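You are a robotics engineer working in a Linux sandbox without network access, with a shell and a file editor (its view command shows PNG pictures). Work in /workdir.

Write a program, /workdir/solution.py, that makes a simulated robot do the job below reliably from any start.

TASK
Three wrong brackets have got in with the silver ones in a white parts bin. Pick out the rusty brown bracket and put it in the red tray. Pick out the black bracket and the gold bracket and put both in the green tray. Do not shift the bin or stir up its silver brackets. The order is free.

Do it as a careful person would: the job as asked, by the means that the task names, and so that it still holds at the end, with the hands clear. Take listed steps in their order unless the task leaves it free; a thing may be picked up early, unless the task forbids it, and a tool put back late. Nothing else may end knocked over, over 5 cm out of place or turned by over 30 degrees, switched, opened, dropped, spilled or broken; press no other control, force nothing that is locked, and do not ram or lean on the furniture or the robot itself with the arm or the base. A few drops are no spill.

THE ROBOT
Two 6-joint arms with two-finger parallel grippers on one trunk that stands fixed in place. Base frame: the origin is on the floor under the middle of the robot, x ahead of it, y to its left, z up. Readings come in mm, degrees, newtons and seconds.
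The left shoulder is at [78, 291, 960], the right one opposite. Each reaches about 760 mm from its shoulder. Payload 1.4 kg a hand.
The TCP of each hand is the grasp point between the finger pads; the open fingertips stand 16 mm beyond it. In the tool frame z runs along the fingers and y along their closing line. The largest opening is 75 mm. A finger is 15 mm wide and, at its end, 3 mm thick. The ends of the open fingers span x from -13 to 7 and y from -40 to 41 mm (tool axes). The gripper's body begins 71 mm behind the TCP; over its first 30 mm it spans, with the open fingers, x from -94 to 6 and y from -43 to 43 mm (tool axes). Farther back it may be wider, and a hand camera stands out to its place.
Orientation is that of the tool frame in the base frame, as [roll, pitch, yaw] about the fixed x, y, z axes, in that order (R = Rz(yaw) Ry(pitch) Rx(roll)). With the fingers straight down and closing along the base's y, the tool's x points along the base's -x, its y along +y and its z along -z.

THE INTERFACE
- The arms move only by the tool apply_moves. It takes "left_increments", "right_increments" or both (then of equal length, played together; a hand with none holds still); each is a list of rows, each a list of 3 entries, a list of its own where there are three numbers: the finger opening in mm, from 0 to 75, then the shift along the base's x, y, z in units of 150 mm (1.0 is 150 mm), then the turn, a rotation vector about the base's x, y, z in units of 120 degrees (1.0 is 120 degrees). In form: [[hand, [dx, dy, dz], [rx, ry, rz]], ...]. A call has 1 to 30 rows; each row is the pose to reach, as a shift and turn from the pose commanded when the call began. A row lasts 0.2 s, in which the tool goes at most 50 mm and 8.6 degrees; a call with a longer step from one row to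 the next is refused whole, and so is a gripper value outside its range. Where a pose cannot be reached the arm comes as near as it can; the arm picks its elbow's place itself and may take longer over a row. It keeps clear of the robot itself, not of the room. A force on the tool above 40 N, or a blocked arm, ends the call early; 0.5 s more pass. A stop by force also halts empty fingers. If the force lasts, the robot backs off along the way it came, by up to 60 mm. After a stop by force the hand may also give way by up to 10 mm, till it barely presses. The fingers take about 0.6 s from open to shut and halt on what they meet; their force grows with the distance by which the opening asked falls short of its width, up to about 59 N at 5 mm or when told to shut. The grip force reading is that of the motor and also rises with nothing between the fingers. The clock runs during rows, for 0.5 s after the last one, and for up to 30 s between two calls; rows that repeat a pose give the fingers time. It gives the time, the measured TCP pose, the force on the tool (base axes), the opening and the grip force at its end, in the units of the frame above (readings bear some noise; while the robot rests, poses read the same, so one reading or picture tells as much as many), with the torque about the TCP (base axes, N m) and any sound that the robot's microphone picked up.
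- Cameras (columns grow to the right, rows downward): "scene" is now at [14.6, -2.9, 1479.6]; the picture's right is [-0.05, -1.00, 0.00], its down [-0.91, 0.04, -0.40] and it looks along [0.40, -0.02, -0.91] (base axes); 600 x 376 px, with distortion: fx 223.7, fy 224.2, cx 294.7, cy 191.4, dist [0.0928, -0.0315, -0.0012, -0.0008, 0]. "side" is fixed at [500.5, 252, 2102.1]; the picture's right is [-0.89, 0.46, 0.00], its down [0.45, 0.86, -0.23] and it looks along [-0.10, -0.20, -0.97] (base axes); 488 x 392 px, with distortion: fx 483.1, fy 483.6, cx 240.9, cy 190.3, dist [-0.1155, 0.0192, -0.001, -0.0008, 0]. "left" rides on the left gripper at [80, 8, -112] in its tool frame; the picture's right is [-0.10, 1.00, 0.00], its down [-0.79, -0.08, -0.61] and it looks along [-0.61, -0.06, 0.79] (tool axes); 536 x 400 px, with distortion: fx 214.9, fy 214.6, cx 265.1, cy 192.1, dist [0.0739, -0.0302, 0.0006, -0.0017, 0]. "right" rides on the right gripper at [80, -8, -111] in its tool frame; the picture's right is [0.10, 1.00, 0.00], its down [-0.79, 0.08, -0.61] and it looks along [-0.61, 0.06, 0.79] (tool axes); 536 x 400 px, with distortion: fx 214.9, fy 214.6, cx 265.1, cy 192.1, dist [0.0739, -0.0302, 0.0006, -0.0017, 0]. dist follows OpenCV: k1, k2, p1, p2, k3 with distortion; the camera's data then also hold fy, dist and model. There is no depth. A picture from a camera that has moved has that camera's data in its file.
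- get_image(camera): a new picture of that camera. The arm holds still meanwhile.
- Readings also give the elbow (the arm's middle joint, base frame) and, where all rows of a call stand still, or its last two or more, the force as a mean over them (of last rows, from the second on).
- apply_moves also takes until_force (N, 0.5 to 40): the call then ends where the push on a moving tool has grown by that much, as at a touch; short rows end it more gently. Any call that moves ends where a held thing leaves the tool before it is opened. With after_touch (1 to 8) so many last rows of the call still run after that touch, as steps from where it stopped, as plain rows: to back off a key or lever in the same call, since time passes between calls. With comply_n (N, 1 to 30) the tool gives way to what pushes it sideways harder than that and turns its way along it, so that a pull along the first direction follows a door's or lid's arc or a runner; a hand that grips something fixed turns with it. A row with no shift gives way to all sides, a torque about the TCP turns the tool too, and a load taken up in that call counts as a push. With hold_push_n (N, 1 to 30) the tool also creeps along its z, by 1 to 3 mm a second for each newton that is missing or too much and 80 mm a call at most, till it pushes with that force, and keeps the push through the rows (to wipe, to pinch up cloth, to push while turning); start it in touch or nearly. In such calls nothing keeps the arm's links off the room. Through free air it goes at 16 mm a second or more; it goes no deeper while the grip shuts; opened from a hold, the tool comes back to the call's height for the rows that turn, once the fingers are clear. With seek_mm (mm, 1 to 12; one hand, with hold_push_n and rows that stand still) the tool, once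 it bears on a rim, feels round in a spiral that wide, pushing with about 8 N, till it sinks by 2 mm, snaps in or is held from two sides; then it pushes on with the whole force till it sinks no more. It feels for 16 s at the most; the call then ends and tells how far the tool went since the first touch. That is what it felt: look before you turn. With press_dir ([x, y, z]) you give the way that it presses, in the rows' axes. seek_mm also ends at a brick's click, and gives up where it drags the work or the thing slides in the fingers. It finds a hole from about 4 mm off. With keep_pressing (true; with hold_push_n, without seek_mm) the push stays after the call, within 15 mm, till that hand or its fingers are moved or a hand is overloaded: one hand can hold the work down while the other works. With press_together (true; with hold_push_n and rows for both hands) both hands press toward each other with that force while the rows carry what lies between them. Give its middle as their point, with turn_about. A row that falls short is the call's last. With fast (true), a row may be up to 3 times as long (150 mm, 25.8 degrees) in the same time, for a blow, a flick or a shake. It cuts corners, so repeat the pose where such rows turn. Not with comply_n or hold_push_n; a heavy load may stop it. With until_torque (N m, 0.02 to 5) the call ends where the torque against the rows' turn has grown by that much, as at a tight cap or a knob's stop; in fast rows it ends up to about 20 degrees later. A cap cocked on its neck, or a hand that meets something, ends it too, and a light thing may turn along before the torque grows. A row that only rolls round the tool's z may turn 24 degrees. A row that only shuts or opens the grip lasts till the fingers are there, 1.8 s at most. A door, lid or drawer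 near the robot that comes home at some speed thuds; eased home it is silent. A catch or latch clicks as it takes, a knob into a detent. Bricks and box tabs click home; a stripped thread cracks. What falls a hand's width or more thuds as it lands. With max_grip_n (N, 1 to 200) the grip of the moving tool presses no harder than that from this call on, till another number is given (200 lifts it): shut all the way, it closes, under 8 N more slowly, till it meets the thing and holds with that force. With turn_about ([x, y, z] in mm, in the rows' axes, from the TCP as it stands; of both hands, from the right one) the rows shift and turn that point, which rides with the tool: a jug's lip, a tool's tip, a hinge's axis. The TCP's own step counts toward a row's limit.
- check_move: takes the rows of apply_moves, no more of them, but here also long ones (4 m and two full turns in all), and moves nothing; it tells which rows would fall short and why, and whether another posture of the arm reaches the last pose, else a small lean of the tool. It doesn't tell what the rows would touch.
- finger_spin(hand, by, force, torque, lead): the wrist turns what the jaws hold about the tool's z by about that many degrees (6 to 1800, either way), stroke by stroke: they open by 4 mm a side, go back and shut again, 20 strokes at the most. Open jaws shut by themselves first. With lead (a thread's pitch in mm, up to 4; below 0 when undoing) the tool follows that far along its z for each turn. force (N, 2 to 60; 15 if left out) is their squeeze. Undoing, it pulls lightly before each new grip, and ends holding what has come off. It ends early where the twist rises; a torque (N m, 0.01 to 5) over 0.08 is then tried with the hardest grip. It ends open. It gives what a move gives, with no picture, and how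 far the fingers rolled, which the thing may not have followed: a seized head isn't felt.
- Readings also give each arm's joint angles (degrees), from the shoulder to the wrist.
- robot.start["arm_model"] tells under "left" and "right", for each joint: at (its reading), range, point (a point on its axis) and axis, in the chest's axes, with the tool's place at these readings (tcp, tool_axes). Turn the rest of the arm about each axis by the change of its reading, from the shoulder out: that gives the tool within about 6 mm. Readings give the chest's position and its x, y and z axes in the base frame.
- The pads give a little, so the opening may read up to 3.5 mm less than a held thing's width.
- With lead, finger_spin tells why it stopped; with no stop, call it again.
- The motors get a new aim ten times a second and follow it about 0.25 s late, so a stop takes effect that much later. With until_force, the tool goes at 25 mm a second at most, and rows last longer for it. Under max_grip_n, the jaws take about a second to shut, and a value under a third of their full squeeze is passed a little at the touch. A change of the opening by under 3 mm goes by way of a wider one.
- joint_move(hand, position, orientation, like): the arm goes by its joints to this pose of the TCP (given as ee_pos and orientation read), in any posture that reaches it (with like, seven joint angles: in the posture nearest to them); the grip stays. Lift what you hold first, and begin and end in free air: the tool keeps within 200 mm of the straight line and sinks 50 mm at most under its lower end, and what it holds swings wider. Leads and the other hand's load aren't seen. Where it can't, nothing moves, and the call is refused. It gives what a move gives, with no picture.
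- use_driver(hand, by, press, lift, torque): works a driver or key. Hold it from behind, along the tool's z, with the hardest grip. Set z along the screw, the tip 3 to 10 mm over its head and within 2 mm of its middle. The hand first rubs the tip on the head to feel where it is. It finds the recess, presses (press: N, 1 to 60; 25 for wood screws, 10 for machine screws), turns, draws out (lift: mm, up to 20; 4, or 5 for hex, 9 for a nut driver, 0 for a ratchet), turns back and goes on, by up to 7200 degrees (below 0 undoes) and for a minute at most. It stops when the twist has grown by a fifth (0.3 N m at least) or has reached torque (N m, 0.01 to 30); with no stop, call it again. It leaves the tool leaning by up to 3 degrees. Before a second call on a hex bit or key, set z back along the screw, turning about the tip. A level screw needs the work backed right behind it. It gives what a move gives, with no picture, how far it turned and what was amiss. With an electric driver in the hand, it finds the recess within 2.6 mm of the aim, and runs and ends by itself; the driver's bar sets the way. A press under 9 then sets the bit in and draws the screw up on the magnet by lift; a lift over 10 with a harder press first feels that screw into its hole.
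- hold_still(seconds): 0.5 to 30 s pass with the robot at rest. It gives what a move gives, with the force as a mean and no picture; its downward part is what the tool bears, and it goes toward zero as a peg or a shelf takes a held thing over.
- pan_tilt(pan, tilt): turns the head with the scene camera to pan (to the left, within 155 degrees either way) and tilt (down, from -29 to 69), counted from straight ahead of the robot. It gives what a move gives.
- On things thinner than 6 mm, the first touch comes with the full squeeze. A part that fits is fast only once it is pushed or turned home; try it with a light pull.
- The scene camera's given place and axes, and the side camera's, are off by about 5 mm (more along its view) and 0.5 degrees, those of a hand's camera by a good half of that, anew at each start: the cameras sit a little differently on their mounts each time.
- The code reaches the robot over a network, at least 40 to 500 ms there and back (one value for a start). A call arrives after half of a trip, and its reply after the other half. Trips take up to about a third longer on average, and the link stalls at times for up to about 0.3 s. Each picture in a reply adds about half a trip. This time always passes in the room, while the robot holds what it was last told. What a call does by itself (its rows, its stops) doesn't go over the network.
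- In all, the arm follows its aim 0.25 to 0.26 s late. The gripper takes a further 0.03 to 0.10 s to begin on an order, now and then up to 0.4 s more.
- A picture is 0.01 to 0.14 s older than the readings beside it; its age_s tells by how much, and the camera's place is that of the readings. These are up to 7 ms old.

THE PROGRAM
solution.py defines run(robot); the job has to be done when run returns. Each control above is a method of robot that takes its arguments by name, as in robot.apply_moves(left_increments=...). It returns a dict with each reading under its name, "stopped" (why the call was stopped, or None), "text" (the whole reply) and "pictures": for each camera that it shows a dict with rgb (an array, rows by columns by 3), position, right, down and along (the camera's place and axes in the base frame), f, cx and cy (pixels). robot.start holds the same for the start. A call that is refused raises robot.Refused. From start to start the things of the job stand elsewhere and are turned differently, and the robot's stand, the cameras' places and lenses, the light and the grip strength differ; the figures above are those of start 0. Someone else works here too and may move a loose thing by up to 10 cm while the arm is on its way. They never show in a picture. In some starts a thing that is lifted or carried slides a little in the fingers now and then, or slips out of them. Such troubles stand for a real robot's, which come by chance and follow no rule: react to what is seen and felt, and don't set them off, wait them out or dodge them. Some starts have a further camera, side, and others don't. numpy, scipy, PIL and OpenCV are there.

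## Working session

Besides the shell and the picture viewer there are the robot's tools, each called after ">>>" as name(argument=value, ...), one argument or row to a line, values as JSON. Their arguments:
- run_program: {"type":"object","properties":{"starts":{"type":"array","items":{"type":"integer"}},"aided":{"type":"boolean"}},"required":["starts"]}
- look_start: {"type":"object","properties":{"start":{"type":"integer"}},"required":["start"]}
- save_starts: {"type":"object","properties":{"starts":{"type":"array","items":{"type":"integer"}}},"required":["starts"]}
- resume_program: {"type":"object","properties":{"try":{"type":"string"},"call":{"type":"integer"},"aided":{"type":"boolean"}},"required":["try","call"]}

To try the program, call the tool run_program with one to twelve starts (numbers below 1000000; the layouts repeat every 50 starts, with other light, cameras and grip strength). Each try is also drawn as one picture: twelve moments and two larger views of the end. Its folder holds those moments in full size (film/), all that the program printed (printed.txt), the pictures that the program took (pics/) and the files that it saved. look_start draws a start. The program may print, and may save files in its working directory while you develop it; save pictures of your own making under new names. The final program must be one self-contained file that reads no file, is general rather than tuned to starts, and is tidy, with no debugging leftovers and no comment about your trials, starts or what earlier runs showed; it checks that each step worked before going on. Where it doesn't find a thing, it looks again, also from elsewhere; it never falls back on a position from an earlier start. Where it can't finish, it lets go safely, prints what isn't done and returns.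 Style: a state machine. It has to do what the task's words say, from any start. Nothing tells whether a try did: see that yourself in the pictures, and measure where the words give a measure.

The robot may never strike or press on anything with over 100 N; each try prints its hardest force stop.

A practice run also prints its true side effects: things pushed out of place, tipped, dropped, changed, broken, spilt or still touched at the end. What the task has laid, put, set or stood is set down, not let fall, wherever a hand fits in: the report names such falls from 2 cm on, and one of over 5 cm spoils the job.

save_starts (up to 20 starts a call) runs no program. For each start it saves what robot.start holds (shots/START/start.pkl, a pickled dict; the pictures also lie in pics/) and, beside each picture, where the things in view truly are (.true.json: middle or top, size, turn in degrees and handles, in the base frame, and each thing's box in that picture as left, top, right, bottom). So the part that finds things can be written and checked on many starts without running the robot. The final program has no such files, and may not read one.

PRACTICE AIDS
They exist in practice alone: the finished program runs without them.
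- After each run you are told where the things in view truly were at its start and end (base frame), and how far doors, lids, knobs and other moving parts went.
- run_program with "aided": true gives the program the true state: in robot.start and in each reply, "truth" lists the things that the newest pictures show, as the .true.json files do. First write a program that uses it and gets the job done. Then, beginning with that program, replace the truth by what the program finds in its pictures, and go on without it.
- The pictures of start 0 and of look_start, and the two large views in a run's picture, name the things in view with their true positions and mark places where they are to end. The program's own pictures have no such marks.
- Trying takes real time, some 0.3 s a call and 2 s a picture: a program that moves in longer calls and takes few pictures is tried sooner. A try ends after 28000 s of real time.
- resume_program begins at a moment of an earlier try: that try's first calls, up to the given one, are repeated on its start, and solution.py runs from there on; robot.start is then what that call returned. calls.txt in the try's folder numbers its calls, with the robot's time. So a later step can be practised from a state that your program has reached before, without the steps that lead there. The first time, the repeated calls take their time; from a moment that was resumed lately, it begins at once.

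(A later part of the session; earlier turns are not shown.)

```bash
cd /workdir; ls; cat build.sh; wc -l src/*; cat src/a_geometry.py src/b_models.py src/c_view.py
```

```text
build.sh
dev
final_24.py.txt
pics
runs
shots
solution.py
src
src_ok13
src_ok15
src_ok19
src_ok22
src_old3
start0
view
#!/bin/bash
# build.sh dev [fault file] | final
cd /workdir
cat src/[a-y]_*.py > solution.py
if [ "$1" = dev ]; then cat src/z_dev.py $2 >> solution.py; fi
python -c "import ast;ast.parse(open('solution.py').read())" && wc -l solution.py
  105 src/a_geometry.py
  121 src/b_models.py
  129 src/c_view.py
  214 src/d_arm.py
   93 src/e_find.py
  116 src/f_bracket.py
  123 src/g_plan.py
  408 src/h_job.py
  104 src/z_dev.py
 1413 total
"""Sort three wrong brackets out of a parts bin and into two trays.

The head camera finds the bin and the trays. The hand cameras measure them, and the brackets,
against the fingers themselves, because the arms' readings are several millimetres and degrees
off. Lengths are in mm, angles in degrees, and poses are 4 x 4 matrices in the base frame.
"""
import contextlib
import itertools
from dataclasses import dataclass

import cv2
import numpy as np
from scipy.optimize import least_squares
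from scipy.spatial.transform import Rotation

TABLE_Z = 780.0
DESTINATION = {"rusty": "red", "gold": "green", "black": "green"}


# ------------------------------------------------------------------------------------ geometry

def pose(position=(0, 0, 0), axes=np.eye(3)):
    matrix = np.eye(4)
    matrix[:3, :3], matrix[:3, 3] = axes, position
    return matrix


def turn(axis, angle):
    """Turn about the axis "x", "y" or "z", as a pose."""
    return pose(axes=Rotation.from_euler(axis, angle, degrees=True).as_matrix())


def twist(step):
    """Pose from a shift and a rotation vector; several steps give several poses."""
    step = np.asarray(step, float)
    matrix = np.zeros(step.shape[:-1] + (4, 4))
    matrix[..., :3, :3] = Rotation.from_rotvec(step[..., 3:], degrees=True).as_matrix()
    matrix[..., :3, 3], matrix[..., 3, 3] = step[..., :3], 1
    return matrix


def difference(end, start):
    """Shift and rotation vector, along the base's axes, that lead from start to end."""
    spin = Rotation.from_matrix(end[..., :3, :3] @ np.swapaxes(start[..., :3, :3], -1, -2))
    return np.concatenate([end[..., :3, 3] - start[..., :3, 3], spin.as_rotvec(degrees=True)], -1)


def stepped(start, step):
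    """The reverse of difference."""
    matrix = twist(step)
    matrix[..., :3, :3] = matrix[..., :3, :3] @ start[..., :3, :3]
    matrix[..., :3, 3] += start[..., :3, 3]
    return matrix


def raised(start, height):
    return pose((0, 0, height)) @ start


def on_table(frame):
    """The point of the table under a pose, as a pose."""
    return pose((*frame[:2, 3], TABLE_Z))


def inverse(matrix):
    return np.linalg.inv(matrix)


def carry(matrix, points):
    """Points taken along by one pose or by each of several."""
    return np.asarray(points) @ np.swapaxes(matrix[..., :3, :3], -1, -2) + matrix[..., None, :3, 3]


def heading(vector):
    return float(np.degrees(np.arctan2(vector[1], vector[0])))


def length(vectors):
    return np.linalg.norm(vectors, axis=-1)


def grid(*values):
    return np.array(list(itertools.product(*values)), float)


def rectangle(half, z):
    """Corners, counter-clockwise from above."""
    return np.array([[-1, -1, 1], [1, -1, 1], [1, 1, 1], [-1, 1, 1]]) * np.array([*half, z])


def along_edges(starts, ends, spacing, spare=0.06):
    """Evenly spaced points on line segments, with the segments' directions."""
    points, directions = [], []
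    for start, end in zip(starts, ends):
        span = length(end - start)
        share = np.linspace(spare, 1 - spare, max(2, round(span / spacing)))[:, None]
        points.append(start + share * (end - start))
        directions.append(np.tile((end - start) / span, (len(share), 1)))
    return np.concatenate(points), np.concatenate(directions)


def around(corners, spacing):
    return along_edges(corners, np.roll(corners, -1, 0), spacing)


# -------------------------------------------------------------------------------------- shapes

@dataclass(frozen=True)
class Container:
    """An open box with its origin in the middle of its rim; the sizes are half widths."""
    outer: tuple
    inner: tuple
    floor: tuple
    depth: float
    height: float

    def wall_gap(self, points):
        """How far points, given in the box's frame, stay from its walls."""
        across, z = np.abs(points[..., :2]), points[..., 2]
        share = np.clip(-z / self.depth, 0, 1)[..., None]
        cavity = (1 - share) * np.array(self.inner) + share * np.array(self.floor)
        outside = np.maximum((across - self.outer).max(-1), z)
        return np.maximum(outside, (cavity - across).min(-1))

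    def shows(self, points, eye, margin=0.0):
        """Which points inside the box are seen from the eye through its opening."""
        share = np.clip(-points[..., 2] / (eye[..., 2] - points[..., 2]), 0, 1)[..., None]
        crossing = np.abs(points[..., :2] + share * (eye[..., :2] - points[..., :2]))
        return (crossing < np.array(self.inner) - margin).all(-1) | (points[..., 2] > 0)

    def hides(self, points, eye):
        """Which points on the table round the box it hides from the eye."""
        hidden = False
        for z in np.linspace(-self.height, 0, 6):
            share = np.clip((z - points[..., 2]) / (eye[..., 2] - points[..., 2]), 0, 1)[..., None]
            crossing = np.abs(points[..., :2] + share * (eye[..., :2] - points[..., :2]))
            hidden = hidden | (crossing < np.add(self.outer, 2)).all(-1)
        return hidden


BIN = Container(outer=(60.0, 63.05), inner=(54.25, 58.0), floor=(42.0, 45.5), depth=26.0, height=66.1)
TRAY = Container(outer=(53.05, 37.85), inner=(49.5, 34.5), floor=(48.0, 33.0), depth=24.0, height=28.0)
TRAY_CORNER = 6.2
SHAPES = {"bin": BIN, "red": TRAY, "green": TRAY}
PLATE = np.array([160.0, 435.0, 859.0])      # front, side and top of the plate that carries the arms

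# A finger in the tool frame: straight in front, and ever thicker and wider toward the hand.
FINGER_FRONT, FINGER_TIP = 7.0, 16.0
FINGER_THICKNESS = ([-45, -36, -28, -20, -14, -8, -4, 0, 4, 8, 12, 16],
                    [27.0, 17.8, 14.46, 11.16, 8.57, 6.72, 6.12, 5.39, 4.68, 3.97, 3.27, 2.51])
FINGER_BACK = ([-45, -20, -10, 0, 10, 16], [-60.0, -36.87, -28.45, -19.13, -10.21, -3.43])
FINGER_HOLLOW = ([-20, -10, 0, 10, 16], [1.4, 0.92, 0.17, 0.02, 0.06])
HAND_BODY = np.concatenate([grid(np.linspace(-94, 7, 8), np.linspace(-55, 55, 9), (-45, -70, -100)),
                            grid((50, 80, 108), (-30, 0, 30), (-92, -115, -140))])
DOWN = pose(axes=np.diag([-1.0, 1.0, -1.0]))


def finger_section(opening, side, z):
    """The four corners of a finger's cross section."""
    near = opening / 2
    return grid((np.interp(z, *FINGER_BACK), FINGER_FRONT),
                (side * near, side * (near + np.interp(z, *FINGER_THICKNESS))), (z,))


def finger_points(opening):
    corners = np.array([finger_section(opening, side, z)
                        for side in (-1, 1) for z in np.arange(FINGER_TIP, -45, -4)])
    return np.concatenate([corners, (corners[:, :2] + corners[:, 2:]) / 2], 1).reshape(-1, 3)


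def hand_points(opening):
    return np.concatenate([finger_points(opening), HAND_BODY])


def finger_outline(opening):
    """Points, directions and brightness steps of the fingers' edges as their camera sees them."""
    def front(z, side):
        return np.c_[np.full(len(z), FINGER_FRONT), side * (opening / 2 + np.interp(z, *FINGER_THICKNESS)), z]

    def back(z, side):
        return np.c_[np.interp(z, *FINGER_BACK), side * (opening / 2 + np.interp(z, *FINGER_HOLLOW)), z]

    points, directions = [], []
    for side in (-1, 1):
        z = np.linspace(14.5, -35, 34)
        points += [front(z, side), np.tile([FINGER_FRONT, side * (opening / 2 + 1.25), FINGER_TIP], (4, 1))]
        directions += [side * (front(z + 0.5, side) - front(z - 0.5, side)), np.tile([0, -1.0, 0], (4, 1))]
        if opening > 24:
            z = np.linspace(11, -19, 16)
            points.append(back(z, side))
            directions.append(side * (back(z - 0.5, side) - back(z + 0.5, side)))
    points = np.concatenate(points)
    return points, np.concatenate(directions), -np.ones(len(points))


def bin_outline(eye):
    """The bin's edges that show from the eye; the rim is brighter than the inside and the walls."""
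    rim, base = rectangle(BIN.outer, 0), rectangle(np.subtract(BIN.outer, 0.3), -BIN.height)
    facing = np.array([-eye[1], eye[0], eye[1], -eye[0]]) > np.tile(BIN.outer[::-1], 2) + 12
    parts = [(*around(rectangle(BIN.inner, 0), 4), -1)]
    for i in range(4):
        parts.append((*along_edges([rim[i]], [rim[i - 3]], 5), int(facing[i])))
        if facing[i]:
            parts.append((*along_edges([base[i]], [base[i - 3]], 5), 0))
        if facing[i] or facing[i - 1]:
            parts.append((*along_edges([rim[i]], [base[i]], 5), 0))
    points, directions, steps = zip(*parts)
    return np.concatenate(points), np.concatenate(directions), np.repeat(steps, [len(p) for p in points])


def tray_corners():
    arcs = np.radians(np.arange(-180, 180, 90)[:, None] + np.linspace(0, 90, 4))
    rounding = TRAY_CORNER * np.stack([np.cos(arcs), np.sin(arcs), 0 * arcs], -1)
    middles = [rectangle(np.subtract(TRAY.outer, TRAY_CORNER), z) for z in (-3.5, -TRAY.height)]
    return (np.array(middles)[:, :, None] + rounding).reshape(-1, 3)


def tray_outline(eye):
    """The tray's silhouette from the eye, with its colour inside."""
    corners = tray_corners()
    shadow = (corners[:, :2] - eye[:2]) / (eye[2] - corners[:, 2:])
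    hull = cv2.convexHull(shadow.astype(np.float32), clockwise=False, returnPoints=False)[:, 0]
    points, directions = around(corners[hull], 3)
    return points, directions, np.ones(len(points))


# ------------------------------------------------------------------------------------ pictures

class View:
    """A picture with its camera's lens and pose, and the pixels that the hand covers."""

    def __init__(self, picture):
        self.rgb = np.asarray(picture["rgb"], np.float32)
        self.grey = self.rgb.mean(2)
        self.size = np.array(self.grey.shape[::-1])
        self.focal = np.array([picture["f"], picture.get("fy", picture["f"])], float)
        self.centre = np.array([picture["cx"], picture["cy"]], float)
        self.distortion = np.array(picture.get("dist", np.zeros(5)), float)
        axes = Rotation.from_matrix(np.transpose([picture[key] for key in ("right", "down", "along")]))
        self.pose = pose(picture["position"], axes.as_matrix())
        self.covered = np.zeros(self.grey.shape, np.uint8)

    @property
    def eye(self):
        return self.pose[:3, 3]

    def pixels(self, points):
        """Pixels of points given in the camera's frame; what is far out of view stays out."""
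        x, y = np.moveaxis(points[..., :2] / np.maximum(points[..., 2:], 1e-3), -1, 0)
        k1, k2, p1, p2, k3 = self.distortion
        r = np.minimum(x * x + y * y, 3.0)
        scale = 1 + r * (k1 + r * (k2 + r * k3))
        bent = np.stack([x * scale + p2 * r, y * scale + p1 * r], -1)
        bent *= 1 + 2 * np.clip(p2 * x + p1 * y, -0.1, 0.1)[..., None]
        return np.clip(bent * self.focal + self.centre, -5000, 5000)

    def project(self, points, frame=np.eye(4)):
        return self.pixels(carry(inverse(self.pose) @ frame, points))

    def on_plane(self, pixels, z):
        """Where the rays through these pixels meet the level z."""
        lens = np.array([[self.focal[0], 0, self.centre[0]], [0, self.focal[1], self.centre[1]], [0, 0, 1]])
        flat = cv2.undistortPoints(np.asarray(pixels, float).reshape(-1, 1, 2), lens, self.distortion)[:, 0]
        rays = np.c_[flat, np.ones(len(flat))] @ self.pose[:3, :3].T
        return self.eye + rays * ((z - self.eye[2]) / np.minimum(rays[:, 2], -1e-3))[:, None]

    def sees(self, pixels, border=3):
        index = np.clip(np.round(pixels).astype(int), 0, self.size - 1)
        within = ((pixels >= border) & (pixels < self.size - border)).all(-1)
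        return within & (self.covered[index[..., 1], index[..., 0]] == 0)

    def cover(self, points):
        """Mark the convex hull of points, given in the camera's frame, as covered."""
        hull = cv2.convexHull(np.round(self.pixels(points)).astype(np.int32))
        cv2.fillConvexPoly(self.covered, hull, 1)
        cv2.polylines(self.covered, [hull], True, 1, 5)


def sample(image, pixels):
    """The image's values at rows of pixels."""
    pixels = pixels.astype(np.float32)
    return cv2.remap(image, pixels[..., 0], pixels[..., 1], cv2.INTER_CUBIC, borderMode=cv2.BORDER_REPLICATE)


def find_edges(image, pixels, normals, steps, reach):
    """Offset along each normal to the nearest clear edge of the expected sign, and its strength."""
    offsets = np.arange(-reach - 1, reach + 1.01, 0.5)
    line = pixels[:, None] + offsets[:, None] * normals[:, None]
    sideways = (normals @ [[0, 1], [-1, 0]])[:, None]
    profile = sum(sample(image, line + k * sideways) for k in (-1, 0, 1)) / 3
    slope, offsets = profile[:, 2:] - profile[:, :-2], offsets[1:-1]
    slope = np.where(steps[:, None] == 0, np.abs(slope), slope * steps[:, None])
    peaks = (slope[:, 1:-1] >= slope[:, :-2]) & (slope[:, 1:-1] > slope[:, 2:])
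    merit = np.where(peaks, slope[:, 1:-1], 0) * np.exp(-0.5 * (offsets[1:-1] / reach) ** 2)
    best = merit.argmax(1) + 1
    before, peak, after = (slope[np.arange(len(best)), best + k] for k in (-1, 0, 1))
    shift = offsets[best] + 0.25 * (before - after) / np.minimum(before - 2 * peak + after, -1e-6)
    return shift, np.where(merit.max(1) > 0, peak, 0)


def outline_normals(view, frame, outline):
    """Pixels of an outline's points, and the directions across it in the picture."""
    points, directions, _ = outline
    pixels = view.pixels(carry(frame, points))
    tangents = view.pixels(carry(frame, points + directions / 2)) - pixels
    return pixels, tangents @ [[0, -1], [1, 0]] / np.maximum(length(tangents), 1e-6)[:, None]


def sweep_outline(view, image, frame, outline, trials, contrast):
    """How well an outline lies on edges after each of many small steps from its pose."""
    (points, _, steps), normals = outline, outline_normals(view, frame, outline)[1]
    pixels, image = view.pixels(carry(frame @ twist(trials), points)), cv2.GaussianBlur(image, (0, 0), 1)
    rise = np.tanh((sample(image, pixels + 2 * normals) - sample(image, pixels - 2 * normals)) / contrast)
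    return np.where(view.sees(pixels), np.where(steps == 0, np.abs(rise), rise * steps), 0.3).mean(1)


def match_outline(view, image, frame, outline, reach, contrast):
    """Pair an outline's points with edges: the points, edge pixels, normals and weights."""
    (points, _, steps), (pixels, normals) = outline, outline_normals(view, frame, outline)
    seen = view.sees(pixels) & ((steps != 0) | (reach <= 3))      # an edge of unknown sign has to be near
    if not seen.any():
        return points[seen], pixels[seen], normals[seen], np.zeros(0)
    shift, strength = find_edges(image, pixels[seen], normals[seen], steps[seen], reach)
    weights = np.where(strength > contrast / 5, np.minimum(strength / contrast, 1), 0)
    return points[seen], pixels[seen] + shift[:, None] * normals[seen], normals[seen], weights


def fit_outlines(sightings, frame_at, spread, reaches, contrast, step=np.zeros(6)):
    """Find the step that lays outlines on their edges; spread tells how large it may well be.

    A sighting is a view, its image and a function that gives the outline for an eye; frame_at
    turns steps into the outline's pose in the camera's frame. Also gives the quality of the fit:
    the share of the outline that ended on edges.
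    """
    def misses(steps):
        frames = frame_at(steps)
        return np.concatenate([((view.pixels(carry(frames, points)) - targets) * normals).sum(-1)
                               for view, (points, targets, normals, _) in matches], -1)

    stiffness, nudges = 2 / np.square(spread), np.vstack([np.zeros(6), 0.01 * np.eye(6)])
    for reach in reaches:
        frame = frame_at(step)
        matches = [(view, match_outline(view, image, frame, outline(inverse(frame)[:3, 3]), reach, contrast))
                   for view, image, outline in sightings]
        weights = np.concatenate([match[3] for _, match in matches])
        if np.count_nonzero(weights) < 20:
            return step, 0.0
        for _ in range(4):
            now, *nudged = misses(step + nudges)
            slopes = (nudged - now) / 0.01
            trusted = slopes * weights / (1 + (now * 4 / reach) ** 2)
            step = step - np.linalg.solve(trusted @ slopes.T + np.diag(stiffness), trusted @ now + stiffness * step)
    return step, float(np.sum((weights > 0) * np.exp(-(misses(step) / 0.8) ** 2)) / max(len(weights), 70))
```

```bash
cd /workdir; cat src/d_arm.py src/e_find.py
```

```text
# ---------------------------------------------------------------------------------------- arms

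EMPTY = 4.0     # shut fingers that read less than this hold nothing


class Slipped(Exception):
    """The held bracket has left the fingers."""


class Blocked(Exception):
    """A move has ended early."""


class Arm:
    """One arm: its kinematics, the friction and offsets of its joints, and its camera."""

    LAG = np.array([0.18, 0.8, 0.5, 0.38, 0.4, 0.33])     # how far a joint first trails its command
    OFFSET = np.array([0.8, 0.8, 0.8, 3.0, 3.0, 3.0])     # how far its reading may be off
    MARGIN = np.array([[5, 5, 20, 4, 5, 4], [5, 5, 5, 4, 5, 4]])    # always kept from its two ends
    SPARE = np.array([5, 5, 10, 4, 5, 5])                           # and, beyond that, in plans

    def __init__(self, robot, side):
        start, model = robot.start, robot.start["arm_model"][side]
        self.robot, self.side = robot, side
        self.listed = [i for i, (low, high) in enumerate(model["range"]) if high > low]
        chest = pose(start["chest position"], Rotation.from_matrix(np.transpose(start["chest axes"])).as_matrix())
        self.rest = np.array(model["at"])[self.listed]
        self.limits = np.array(model["range"])[self.listed].T + self.MARGIN * [[1], [-1]]
        self.points = carry(chest, np.array(model["point"])[self.listed])
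        axes = np.array(model["axis"])[self.listed] @ chest[:3, :3].T
        self.axes = axes / length(axes)[:, None]
        self.tool = chest @ pose(model["tcp"], Rotation.from_matrix(np.transpose(model["tool_axes"])).as_matrix())
        self.offset, self.aligned = np.zeros(6), False
        self.lag = {1: self.LAG.copy(), -1: -self.LAG}
        self.read(start)
        self.command, self.opening = self.joints.copy(), min(self.width, 75.0)
        self.lens = View(start["pictures"][side])
        self.stated_mount = self.mount = inverse(self.forward(self.joints)[0]) @ self.lens.pose
        self.finger_views = []
        self.load = None        # pose of the held bracket in the tool frame
        self.calibrate(self.lens)

    # Kinematics

    def forward(self, joints):
        """Tool pose and Jacobian (per degree) for one set of joint angles or for several."""
        frame = np.broadcast_to(np.eye(4), joints.shape[:-1] + (4, 4))
        origins, axes = [], []
        for i, (point, axis) in enumerate(zip(self.points, self.axes)):
            origins.append(frame[..., :3, :3] @ point + frame[..., :3, 3])
            axes.append(frame[..., :3, :3] @ axis)
            swing = twist((joints[..., i, None] - self.rest[i]) * np.r_[0, 0, 0, axis])
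            frame = frame @ pose(point) @ swing @ pose(-point)
        frame, origins, axes = frame @ self.tool, np.stack(origins, -2), np.stack(axes, -2)
        columns = np.concatenate([np.radians(np.cross(axes, frame[..., None, :3, 3] - origins)), axes], -1)
        return frame, np.swapaxes(columns, -1, -2)

    def solve(self, targets, guess, limits=(-np.inf, np.inf)):
        """Joint angles that come nearest to tool poses, and by how much they miss them."""
        joints = np.clip(np.broadcast_to(guess, targets.shape[:-2] + (6,)), *limits)
        weights = np.array([1, 1, 1, 2, 2, 2.0])
        for _ in range(25):
            frames, jacobians = self.forward(joints)
            errors, jacobians = (difference(targets, frames) * weights)[..., None], jacobians * weights[:, None]
            steps, free = np.zeros(joints.shape), np.ones(joints.shape, bool)
            for _ in range(3):      # a joint that meets its limit stays there, and the others make up for it
                usable, left = jacobians * free[..., None, :], errors - jacobians @ (steps * ~free)[..., None]
                across = np.swapaxes(usable, -1, -2)
                wanted = np.linalg.solve(across @ usable + 0.05 * np.eye(6), across @ left)[..., 0]
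                wanted = np.where(free, wanted * 20 / np.maximum(np.abs(wanted).max(-1, keepdims=True), 20), steps)
                steps = np.clip(wanted, limits[0] - joints, limits[1] - joints)
                free &= steps == wanted
            joints = joints + steps
            if np.abs(steps).max() < 0.005:
                break
        return joints, length(errors[..., 0])

    def posture(self, targets, guess):
        """Joint readings at which the tool truly stands at these poses, or as near as it can."""
        return self.solve(targets, guess + self.offset, self.limits + self.offset)[0] - self.offset

    def reaches(self, targets):
        """Which poses the arm reaches with some way to spare in every joint."""
        return self.solve(targets, self.rest, self.limits + self.offset + self.SPARE * [[1], [-1]])[1] < 0.5

    def body_gap(self, points):
        """How far points stay from the plate under the arms and from this arm's shoulder."""
        return np.minimum((np.abs(points) - PLATE).max(-1) - 10, length(points[..., :2] - self.points[0, :2]) - 65)

    def bearing(self, point):
        """Direction from the arm's base to a point."""
        return heading(point[:2] - self.points[0, :2])

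    @property
    def pose(self):
        """Where the tool truly is, as far as the camera has told."""
        return self.forward(self.joints + self.offset)[0]

    def extent(self):
        """Points of the hand and of what it holds, in the tool frame."""
        if self.load is None:
            return hand_points(self.width)
        return np.concatenate([hand_points(self.width), carry(self.load, BRACKET.reshape(-1, 3))])

    def read(self, reply):
        axes = Rotation.from_euler("xyz", reply[f"{self.side}_orientation"], degrees=True).as_matrix()
        angles = np.array(reply[f"{self.side}_joint angles"])[self.listed]
        self.joints = self.solve(pose(reply[f"{self.side}_ee_pos"], axes), angles)[0]
        self.width = reply[f"{self.side}_grip_width"]

    # Motion

    def course(self, start, end, pace):
        """Joint angles along a gentle move to a tool pose, on which the tool swings round the arm's base."""
        first, last, base = self.forward(start + self.offset)[0], self.posture(end, self.rest), self.points[0, :2]
        polar = np.array([[length(point[:2] - base), np.radians(self.bearing(point)), point[2]]
                          for point in (first[:3, 3], end[:3, 3])])
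        step = difference(end, first)
        count = int(np.ceil(1.4 * max(length(step[:3]) / pace, length(step[3:]) / 6, 0.01)))
        shares = (1 - np.cos(np.pi * np.arange(1, count + 1)[:, None] / count)) / 2
        radius, bearing, z = (polar[0] + shares * (polar[1] - polar[0])).T
        guesses = start + shares * (last - start)
        tools = self.forward(guesses + self.offset)[0]
        tools[:, :3, 3] = np.c_[base[0] + radius * np.cos(bearing), base[1] + radius * np.sin(bearing), z]
        return self.posture(tools, guesses)

    def move(self, *targets, pace=30.0, learn=True):
        """Go through tool poses, at most pace mm a row, and lead each joint by what it trails."""
        path = [self.joints]
        for target in targets:
            path.extend(self.course(path[-1], target, pace))
        commands, way, turned = [], np.zeros(6), self.joints.copy()
        lead = self.command - self.joints
        for before, after in zip(path, path[1:]):
            now = np.where(np.abs(after - before) > 0.02, np.sign(after - before), way)
            turned = np.where(now != way, before, turned)
            way = now
            lead = np.select([way > 0, way < 0], [self.lag[1], self.lag[-1]], lead)
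            commands.append(after + lead)
        # The arm ignores steps under a millimetre; a last twitch of the wrist makes it take them up.
        way[5], turned[5] = 1, path[-1][5] - 0.5
        final = np.r_[commands[-1][:5], path[-1][5] + self.lag[1][5]]
        self.play(commands[:-1] + [final - (0, 0, 0, 0, 0, 1.3), final, final])
        if learn:
            for sign, lag in self.lag.items():
                trail = sign * np.clip(sign * (self.command - self.joints), -0.3 * self.LAG, 2.5 * self.LAG)
                shown = (way == sign) & (sign * (self.joints - turned) > 0.1)
                lag[shown] += 0.4 * (trail - lag)[shown]

    def play(self, commands):
        """Send joint commands as rows of apply_moves."""
        rows = [self.command]
        for command in commands:
            step = difference(*self.forward(np.array([command, rows[-1]]))[0])
            count = int(max(length(step[:3]) / 44, length(step[3:]) / 7.6)) + 1
            rows.extend(np.linspace(rows[-1], command, count + 1)[1:])
        for first in range(1, len(rows), 30):
            batch = np.array(rows[first:first + 30])
            steps = difference(self.forward(batch)[0], self.forward(self.command)[0])
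            increments = [[self.opening, (step[:3] / 150).tolist(), (step[3:] / 120).tolist()] for step in steps]
            reply = self.robot.apply_moves(**{f"{self.side}_increments": increments})
            self.read(reply)
            short = reply["stopped"] or any("out of reach" in key for key in reply)
            self.command = self.joints.copy() if short else batch[-1]
            if self.load is not None and self.width < EMPTY:
                raise Slipped
            if short:
                raise Blocked

    def set_opening(self, opening):
        if opening != self.opening:
            self.opening = float(opening)
            self.play([self.command] * 4)

    # Camera

    def calibrate(self, view):
        """Find from the fingers' edges how the camera truly sits on the hand."""
        width = self.width
        self.finger_views.append((view, view.grey, lambda eye: finger_outline(width)))
        step, quality = fit_outlines(self.finger_views[-3:], lambda x: inverse(stepped(self.stated_mount, x)),
                                     np.array([10, 10, 10, 1, 1, 1]), (14, 8, 4, 2.5), 30)
        if quality > 0.5:
            self.mount = stepped(self.stated_mount, step)

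    def dress(self, view):
        """Give a view this camera's true pose, and mark what the hand and its load cover."""
        view.pose, view.covered = self.pose @ self.mount, np.zeros_like(view.covered)
        to_camera = inverse(self.mount)
        levels = (FINGER_TIP, 0, -14, -30, -45)
        for side, span in itertools.product((-1, 1), zip(levels, levels[1:])):
            view.cover(carry(to_camera, np.concatenate([finger_section(self.width, side, z) for z in span])))
        view.covered[int(view.pixels(carry(to_camera, [[FINGER_FRONT, 0, -36]]))[0, 1]):] = 1
        if self.load is not None:
            view.cover(carry(to_camera @ self.load, grid((-22, 22), (-10, 10), (-9, 9))))
        return view

    def look(self):
        return self.dress(View(self.robot.get_image(camera=self.side)["pictures"][self.side]))

    def align(self, seen, height):
        """Correct the joint offsets so that a thing seen at this pose stands level at its height."""
        relative = inverse(self.pose) @ seen
        freedom = self.OFFSET / (4 if self.aligned else 1)

        def errors(change):
            thing = self.forward(self.joints + self.offset + change)[0] @ relative
            return np.r_[np.degrees(thing[:2, 2]) / 0.1, (thing[2, 3] - height) / 0.2, change / freedom]

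        self.offset = self.offset + least_squares(errors, np.zeros(6)).x
        self.aligned = True
        return self.pose @ relative


# ------------------------------------------------------------------- finding the bin and trays

WORK_RADIUS = 800.0     # nothing farther from the robot belongs to the job


def rim_level(name):
    return TABLE_Z + SHAPES[name].height


def spot_bins(view, centre, radius):
    """Rough poses of bright square rims with a darker inside near a point, the clearest first."""
    step, inward, half = 2.5, 3, round(np.mean(BIN.outer + BIN.inner) / 2.5)
    span = np.arange(-radius - 70, radius + 70, step)
    plane = np.stack([*np.meshgrid(span, span, indexing="ij"), np.zeros((len(span),) * 2)], -1)
    brightness, found = np.log(view.grey + 15), []
    for yaw in range(0, 90, 6):
        frame = pose((*centre[:2], rim_level("bin"))) @ turn("z", yaw)
        pixels = view.project(plane, frame)
        image, seen = cv2.GaussianBlur(sample(brightness, pixels), (0, 0), 0.8), view.sees(pixels)
        sides = []
        for axis, sign in itertools.product((0, 1), (-1, 1)):
            drop = np.clip(image - np.roll(image, sign * inward, axis), -0.15, 0.25)
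            drop *= seen & np.roll(seen, sign * inward, axis)
            sides.append(np.roll(cv2.blur(drop, (41, 1) if axis == 0 else (1, 41)), -sign * half, axis))
        score = np.mean(sides, 0) + np.min(sides, 0) / 2
        score *= (length(plane) < radius) & (length(carry(frame, plane)[..., :2]) < WORK_RADIUS)
        best = np.unravel_index(score.argmax(), score.shape)
        found.append((score[best], frame @ pose(plane[best])))
    distinct = []
    for score, frame in sorted(found, key=lambda item: -item[0]):
        if score > 0.1 and all(length(frame[:2, 3] - other[:2, 3]) > 25 for other in distinct):
            distinct.append(frame)
    return distinct[:3]


def spot_trays(view, name):
    """Rough poses of patches with the colour and about the size of a tray, the likeliest first."""
    red, green, blue = np.moveaxis(view.rgb, -1, 0)
    if name == "red":
        strong = (red - np.maximum(green, blue) > 0.35 * red + 4) & (green - blue < 0.25 * (red - blue))
    else:
        strong = green - np.maximum(red, blue) > 0.16 * green + 4
    strong = cv2.morphologyEx((strong & (view.covered == 0)).astype(np.uint8), cv2.MORPH_OPEN, np.ones((2, 2)))
    found = []
    for contour in cv2.findContours(strong, cv2.RETR_EXTERNAL, cv2.CHAIN_APPROX_NONE)[0]:
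        patch = view.on_plane(cv2.convexHull(contour), TABLE_Z + TRAY.height / 2)[:, :2].astype(np.float32)
        middle, sides, yaw = cv2.minAreaRect(patch)
        misfit = abs(np.log(max(cv2.contourArea(patch), 1) / (4.8 * np.prod(TRAY.outer))))
        if len(contour) >= 24 and misfit < 1 and length(middle) < WORK_RADIUS:
            found.append((misfit, pose((*middle, rim_level(name))) @ turn("z", yaw + 90 * (sides[0] < sides[1]))))
    return [frame for _, frame in sorted(found, key=lambda item: item[0])]


def fit_container(view, name, guess, tilt, wide):
    """Pose of the bin or a tray from its edges near a level guess, and the quality of that fit."""
    image, outline = (view.grey, bin_outline) if name == "bin" else (-view.rgb.min(2), tray_outline)
    start, spread = inverse(view.pose) @ guess, np.array([40, 40, 4 * tilt, tilt, tilt, 30])
    trials = np.zeros((1, 6))
    if wide:
        shifts = np.arange(-8, 9) * length(start[:3, 3]) / 60
        trials = grid(shifts, shifts, (-12, 0, 12) if tilt > 1 else (0,), (0,), (0,), range(-9, 10, 3))
        points, directions, steps = outline(inverse(start)[:3, 3])
        merits = sweep_outline(view, image, start, (points[::2], directions[::2], steps[::2]), trials, 25)
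        trials = trials[np.argsort(-merits)[:5]]
    fits = [fit_outlines([(view, image, outline)], lambda x: start @ twist(x), spread, (6, 4, 3, 2), 20, trial)
            for trial in trials]
    return max(((guess @ twist(step), quality - 0.02 * np.sum((step / spread)[2:5] ** 2)) for step, quality in fits),
               key=lambda fit: fit[1])


def measure_container(view, name, guess, tilt, known):
    """Exact pose of the bin or a tray in a hand camera's view, or None.

    The guess is tried first; tilt tells by how many degrees the view's pose may be off. If the
    container is known to have stood so, a pose across that one has to fit clearly better.
    """
    def starts():
        yield guess, False
        yield guess, True
        for frame in spot_bins(view, guess[:3, 3], 130) if name == "bin" else spot_trays(view, name):
            yield frame, True
            yield frame @ turn("z", 90), True

    best, quality = None, 0.55
    for start, wide in starts():
        frame, merit = fit_container(view, name, start, tilt, wide)
        merit -= 0.18 * known * abs(frame[:3, 1] @ guess[:3, 0])
        if merit > quality:
            best, quality = frame @ turn("z", 0 if frame[:3, 0] @ guess[:3, 0] > 0 else 180), merit
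        if quality > 0.75:
            break
    return best
```

```bash
cd /workdir; cat src/h_job.py
```

```text
# ------------------------------------------------------------------------------------- the job

NEAR, FAR = (130, 150, 175, 200, 230), (260, 300)      # distances from which a hand camera looks
OVER, HOVER = 34.0, 11.0        # stops above a grip: over the walls, and with the fingertips over the bracket
OPENINGS = (23, 19)             # of the fingers round a bracket, the roomiest first
ATTEMPTS, AIMS = 8, 4           # limits to the tries at one bracket, and to the approaches within a try
BLOCKS, SURVEYS = 8, 4          # limits to stopped moves and to surveys


@dataclass(eq=False)
class Bracket:
    """What is known of one of the wrong brackets."""
    colour: str
    tray: str
    ground: str = "bin"             # what it was last known to be in or on
    pose: np.ndarray = None         # in the frame of that ground
    eye: np.ndarray = None          # from where it was seen there
    laid: bool = False              # set down in its tray, or past being taken up there again
    seen_after: int = None          # how many picks had been made when it was last seen in its tray
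    snagged: bool = False           # it has met the tray's rim on its way down
    attempts: int = 0
    failed_arm: Arm = None


class Job:
    """The state machine: each state is a method that returns the next one, or None at the end."""

    def __init__(self, robot):
        self.robot = robot
        self.arms = [Arm(robot, side) for side in ("left", "right")]
        self.arm = None                     # the arm at work; the other one is parked
        self.front = robot.start["head pan, tilt"][0]       # direction of the work from the robot
        self.places = {}                    # poses of the bin and the trays
        self.measured = set()               # those of them that the arm at work has measured
        self.mistaken = []                  # points where a container was sought in vain
        self.brackets = [Bracket(colour, tray) for colour, tray in DESTINATION.items()]
        self.bracket = self.grip = self.release = None      # the work in hand
        self.surveys = self.aims = self.picks = self.blocks = 0

    def run(self):
        state = self.survey
        while state is not None and self.blocks < BLOCKS + 2:
            try:
                state = state()
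            except Slipped:
                state = self.recover
            except (Blocked, self.robot.Refused):
                self.blocks += 1
                state = self.back_off if self.blocks < BLOCKS else self.give_up
        for bracket in self.brackets:
            if bracket.seen_after is None:
                print(f"Not done: the {bracket.colour} bracket was not seen in the {bracket.tray} tray.")

    # States

    def survey(self):
        """Find roughly where the bin and the trays stand."""
        self.surveys += 1
        for view in self.overviews():
            for name in [name for name in SHAPES if name not in self.places]:
                spotted = spot_bins(view, self.spot(0, 0), 350) if name == "bin" else spot_trays(view, name)
                for frame in reversed(spotted):
                    if all(length(frame[:3, 3] - point) > 30 for point in self.mistaken):
                        self.places[name] = frame
            if "bin" in self.places:
                self.front = heading(self.places["bin"][:3, 3])
            if len(self.places) == len(SHAPES):
                return self.choose
        self.mistaken.clear()
        return self.choose

    def choose(self):
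        """Take on the next bracket, with the arm that is best placed for it.

        A bracket is done with when it has been seen in its tray since the last pick.
        """
        if len(self.places) < len(SHAPES) and self.surveys < SURVEYS:
            return self.survey
        waiting = [bracket for bracket in self.brackets
                   if bracket.seen_after != self.picks and bracket.attempts < ATTEMPTS
                   and {"bin", bracket.tray, bracket.ground} <= {"table", *self.places}]
        if not waiting:
            return self.finish
        self.bracket = bracket = min(waiting, key=lambda bracket: bracket.laid)
        bracket.attempts, self.aims = bracket.attempts + 1, 0
        ends = np.array([self.whereabouts(bracket)[:2, 3], self.places[bracket.tray][:2, 3]])
        self.use(min(self.arms, key=lambda arm: (arm is bracket.failed_arm, length(ends - arm.points[0, :2]).max())))
        return self.scout

    def scout(self):
        """Let the arm's own camera measure the bin, and the tray that is to take the bracket."""
        arm, bracket = self.arm, self.bracket
        self.rise()
        arm.set_opening(OPENINGS[0])
        if arm.aligned or self.visit("bin", FAR):
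            if bracket.laid or bracket.tray in self.measured or self.visit(bracket.tray):
                return self.locate
        bracket.failed_arm = arm
        return self.choose

    def locate(self):
        """Look for the bracket where it was last known to be, then ever farther from there."""
        bracket = self.bracket
        for name, patch in self.hiding_places():
            for view in self.views(name, patch):
                ground = Ground(view, name, patch, self.places)
                for other in self.brackets:
                    if other is not bracket and other.ground == name != "table":
                        self.seek(other, ground)
                if self.seek(bracket, ground):
                    return self.choose if bracket.laid else self.approach
            if name not in ("table", *self.places):
                return self.choose
        bracket.failed_arm, bracket.seen_after = self.arm, None
        bracket.attempts += 2
        return self.choose

    def approach(self):
        """Plan a grip, and bring the open fingers over the bracket.

        One that has fallen into its own tray is taken up to be set down properly, if there is room.
        """
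        arm, bracket = self.arm, self.bracket
        self.aims += 1
        if self.aims > AIMS:
            return self.choose
        planned, home = self.whereabouts(bracket), bracket.ground == bracket.tray
        openings = OPENINGS if bracket.ground in SHAPES else (31, *OPENINGS)
        self.grip = plan_grip(arm, planned, self.places, self.neighbours(), openings, least_gap=3 if home else 0)
        if self.grip is None or self.plan_release() is None:
            bracket.laid, bracket.failed_arm = home, arm
            return self.choose
        arm.set_opening(self.grip.opening)
        self.travel(raised(planned @ self.grip.relative, OVER))
        return self.confirm

    def confirm(self):
        """See from close by that the bracket lies as planned; if not, plan anew.

        From this low a wall may hide it, or a reflection discolour it; then the sight from above stands.
        """
        bracket, view = self.bracket, self.arm.look()
        planned, walled = self.whereabouts(bracket), bracket.ground in SHAPES
        if not self.measure(view, bracket.ground):
            return self.choose
        if length(self.whereabouts(bracket)[:3, 3] - planned[:3, 3]) > 10:
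            return self.approach
        ground = Ground(view, bracket.ground, on_table(planned), self.places, radius=30)
        seen = ground.find(bracket.colour, strictness=2.4 if walled else 0.5)
        if seen is None:
            return self.grasp
        along, across, _ = np.abs((seen - bracket.pose)[:3, 3] @ turn("z", heading(bracket.pose[:3, 0]))[:3, :3])
        if walled and along < 16 and across < 3.5:
            return self.grasp
        if not walled and max(along, across) < 5 and abs(seen[:3, 0] @ planned[:3, 0]) > 0.95:
            bracket.pose[:2, 3] = seen[:2, 3]
            return self.grasp
        corrected = perch((bracket.eye, bracket.pose), (ground.eye, seen)) if walled else seen
        if corrected is None:
            return self.choose
        bracket.pose = corrected
        return self.approach

    def grasp(self):
        """Lower the fingers round the bracket and close them."""
        arm, bracket = self.arm, self.bracket
        goal = bracket.pose @ self.grip.relative
        if (self.steer(bracket.ground, goal, HOVER, (3, 1.4, 4)) > (5, 2, 6)).any():
            return self.choose
        # If the bracket lies on others, the fingers come to rest early, and close there.
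        if (self.steer(bracket.ground, goal, 0, (4, 2.5, 2)) > (7, 3.5, HOVER)).any():
            return self.choose
        arm.set_opening(0)
        if not EMPTY < arm.width < 17.5:
            arm.set_opening(self.grip.opening)
            return self.choose
        arm.load = inverse(self.grip.relative)
        self.picks += 1
        return self.deliver

    def deliver(self):
        """Carry the bracket to just above a free spot in its tray."""
        bracket, trusted = self.bracket, False
        for _ in range(3):
            tray = self.places[bracket.tray]
            self.release = self.plan_release()
            if self.release is None:
                bracket.failed_arm = self.arm
                break
            self.travel(raised(tray @ self.release, OVER))
            if (self.steer(bracket.tray, self.release, OVER, (3, 3, 5)) < (5, 5, 8)).all() or trusted:
                return self.set_down
            if not self.visit(bracket.tray, FAR):
                break
            trusted = length(self.places[bracket.tray][:3, 3] - tray[:3, 3]) < 10
        return self.put_back

    def set_down(self):
        """Lower the bracket past the tray's rim to its floor, and let it go."""
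        arm, bracket = self.arm, self.bracket
        goal = self.places[bracket.tray] @ self.release
        for height in (9, 0):
            arm.move(raised(goal, height), pace=8, learn=False)
            if arm.pose[2, 3] > goal[2, 3] + 16:
                bracket.snagged = True
                raise Blocked
        self.measure(arm.look(), bracket.tray)
        if length((self.places[bracket.tray] @ self.release - goal)[:2, 3]) > 12:
            return self.deliver
        bracket.ground, bracket.pose, bracket.laid = bracket.tray, self.release @ arm.load, True
        self.let_go()
        return self.locate

    def put_back(self):
        """Lay the bracket down where it was taken from."""
        bracket = self.bracket
        goal = bracket.pose @ self.grip.relative
        self.travel(raised(self.frame(bracket.ground) @ goal, OVER))
        self.steer(bracket.ground, goal, OVER, (3, 2, 5))
        self.arm.move(raised(self.frame(bracket.ground) @ goal, 2), pace=8, learn=False)
        self.let_go()
        return self.choose

    def recover(self):
        """Note where the bracket slipped out of the fingers, so that the search begins there."""
        self.bracket.ground, self.bracket.pose = "table", self.arm.pose @ self.arm.load
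        self.let_go()
        return self.choose

    def back_off(self):
        """Lift the hand clear after a move was stopped."""
        if self.arm is None:
            return self.choose
        self.rise()
        return self.choose if self.arm.load is None else self.deliver if self.blocks % 2 else self.put_back

    def give_up(self):
        """Lower a held bracket straight down to whatever lies below it, and let it go there."""
        arm = self.arm
        if arm is not None and arm.load is not None:
            below = [rim_level(name) - SHAPES[name].depth for name, frame in self.places.items()
                     if (np.abs((inverse(frame) @ arm.pose)[:2, 3]) < SHAPES[name].outer).all()]
            height = lowest(arm.pose, arm.extent()) - max(below, default=TABLE_Z)
            with contextlib.suppress(Blocked):
                arm.move(raised(arm.pose, 2 - height), pace=8, learn=False)
            self.let_go()
        return self.finish

    def finish(self):
        """Take both hands clear."""
        self.use(None)

    # What is where

    def frame(self, ground):
        return self.places[ground] if ground in SHAPES else np.eye(4)

    def whereabouts(self, bracket):
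        return self.frame(bracket.ground) @ (np.eye(4) if bracket.pose is None else bracket.pose)

    def neighbours(self):
        """Points of the other brackets, as far as they have been seen."""
        known = [other for other in self.brackets if other is not self.bracket and other.pose is not None
                 and other.ground in (*self.places, "table")]
        return np.reshape([carry(self.whereabouts(other), BRACKET_POINTS) for other in known], (-1, 3))

    def spot(self, ahead, aside):
        """A point of the table, counted from where the bin may be expected."""
        return carry(turn("z", self.front), [[450 + ahead, aside, TABLE_Z]])[0]

    def hiding_places(self):
        """The containers and some patches of table, in order of distance from where the bracket last was."""
        last = on_table(self.whereabouts(self.bracket))
        places = [(length(frame[:2, 3] - last[:2, 3]) - 60, name, frame) for name, frame in self.places.items()]
        places += [(0, "table", last)] + [(120, "table", last @ turn("z", yaw) @ pose((110, 0, 0)) @ turn("z", -yaw))
                                          for yaw in range(0, 360, 60)]
        return [(name, frame) for _, name, frame in sorted(places, key=lambda place: place[0])]

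    def seek(self, bracket, ground):
        """Note where a bracket lies, if it shows on this ground."""
        seen = ground.find(bracket.colour)
        if seen is not None:
            bracket.ground, bracket.pose, bracket.eye = ground.name, seen, ground.eye
            bracket.laid &= ground.name == bracket.tray
            bracket.seen_after = self.picks if bracket.laid else None
        return seen is not None

    def plan_release(self):
        """Brackets that share a tray get one half of it each, as long as that works."""
        bracket = self.bracket
        shared = sum(other.tray == bracket.tray for other in self.brackets) > 1
        for spots in ((-21, 21), (0,)) if shared and not bracket.snagged else ((0,),):
            release = plan_release(self.arm, self.grip, self.whereabouts(bracket), bracket.tray, self.places,
                                   self.neighbours(), spots)
            if release is not None:
                return release
        return None

    # Moves

    def use(self, chosen):
        """Set one arm to work, or none, and park the rest high and to their own sides."""
        if chosen is not self.arm:
            self.measured.clear()
        if self.arm is not None:
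            self.rise()
        for arm in self.arms:
            bearing = arm.bearing(self.spot(0, 0)) + (50 if arm.side == "left" else -50)
            rest = pose((*arm.points[0, :2], TABLE_Z + 240)) @ turn("z", bearing) @ pose((220, 0, 0)) @ DOWN
            if arm is not chosen and length(arm.pose[:3, 3] - rest[:3, 3]) > 25:
                arm.move(rest)
        self.arm = chosen

    def rise(self):
        """Lift the hand straight up to the travel level."""
        missing = CLEAR_Z - lowest(self.arm.pose, self.arm.extent())
        if missing > 4:
            self.arm.move(raised(self.arm.pose, missing), pace=15)

    def travel(self, target):
        """Go to a pose by way of the travel level."""
        self.rise()
        self.arm.move(raised(target, max(CLEAR_Z - lowest(target, self.arm.extent()), 0)), target)

    def steer(self, ground, goal, height, tolerance):
        """Bring the tool to a height over a goal, checking by camera; gives the miss along, across and up."""
        for _ in range(5):
            self.arm.move(raised(self.frame(ground) @ goal, height), pace=8)
            if ground in SHAPES and not self.measure(self.arm.look(), ground):
                return np.full(3, np.inf)
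            miss = difference(self.arm.pose, raised(self.frame(ground) @ goal, height))[:3]
            resting = height == 0 and miss[2] > 5
            miss = np.abs(miss @ turn("z", heading(self.arm.pose[:3, 1]) - 90)[:3, :3])
            if (miss < tolerance).all() or miss.max() > 12 or resting:
                break
        return miss

    def let_go(self):
        self.arm.load = None
        self.arm.set_opening(self.grip.opening)

    # Looks

    def overviews(self):
        """Views of the whole work place: from the head, then from the hands."""
        for pan in (0, 0, 45, -45):
            self.use(None)
            self.robot.pan_tilt(pan=self.front + pan, tilt=57.0)
            yield View(self.robot.get_image(camera="scene")["pictures"]["scene"])
        for ahead, aside in itertools.product((0, 130), (270, -270, 0)):
            spot = self.spot(ahead, aside)
            self.use(min(self.arms, key=lambda arm: length(spot[:2] - arm.points[0, :2])))
            view = self.look("table", pose(spot), FAR, ())
            if view is not None:
                yield view

    def look(self, name, frame, distances, earlier):
        """Take the hand camera over a container or a patch of table; gives its view, or None."""
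        arm = self.arm
        target = plan_look(arm, name, frame, distances, earlier, self.places)
        if target is None:
            return None
        self.travel(target)
        view = arm.look()
        if arm.load is None and len(arm.finger_views) < 3:
            arm.calibrate(view)
        return arm.dress(view)

    def views(self, name, patch=None, distances=NEAR):
        """Views of a container, which is measured in each, or of a patch of table, from different sides.

        A container that doesn't show is sought from higher up and toward the robot, where the
        camera sees least; if that fails too, it is forgotten.
        """
        eyes, shown = [], False
        for attempt in range(4 if name in SHAPES else 1):
            aim, lost = self.places.get(name, patch), attempt > 0 and not shown
            if lost:
                aim = pose(turn("z", self.arm.bearing(aim[:3, 3]))[:3, 0] * -35 * (attempt - 1)) @ aim
            view = self.look(name, aim, FAR if lost else distances, eyes)
            if view is None:
                break
            eyes.append(view.eye)
            if self.measure(view, name):
                shown = True
                if length(self.places.get(name, patch)[:3, 3] - aim[:3, 3]) < 45:
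                    yield view
        if eyes and not shown and self.arm.load is None:
            self.mistaken.append(self.places.pop(name)[:3, 3])

    def visit(self, name, distances=NEAR):
        return next(self.views(name, None, distances), None) is not None

    def measure(self, view, name):
        """Update a container's place, and the arm's offsets, from a hand camera's view."""
        if name in SHAPES:
            frame = measure_container(view, name, self.places[name], 1.0 if self.arm.aligned else 5.0,
                                      name in self.measured)
            if frame is None:
                return False
            self.places[name] = self.arm.align(frame, rim_level(name))
            self.arm.dress(view)
            self.measured.add(name)
        return True


def run(robot):
    Job(robot).run()
```

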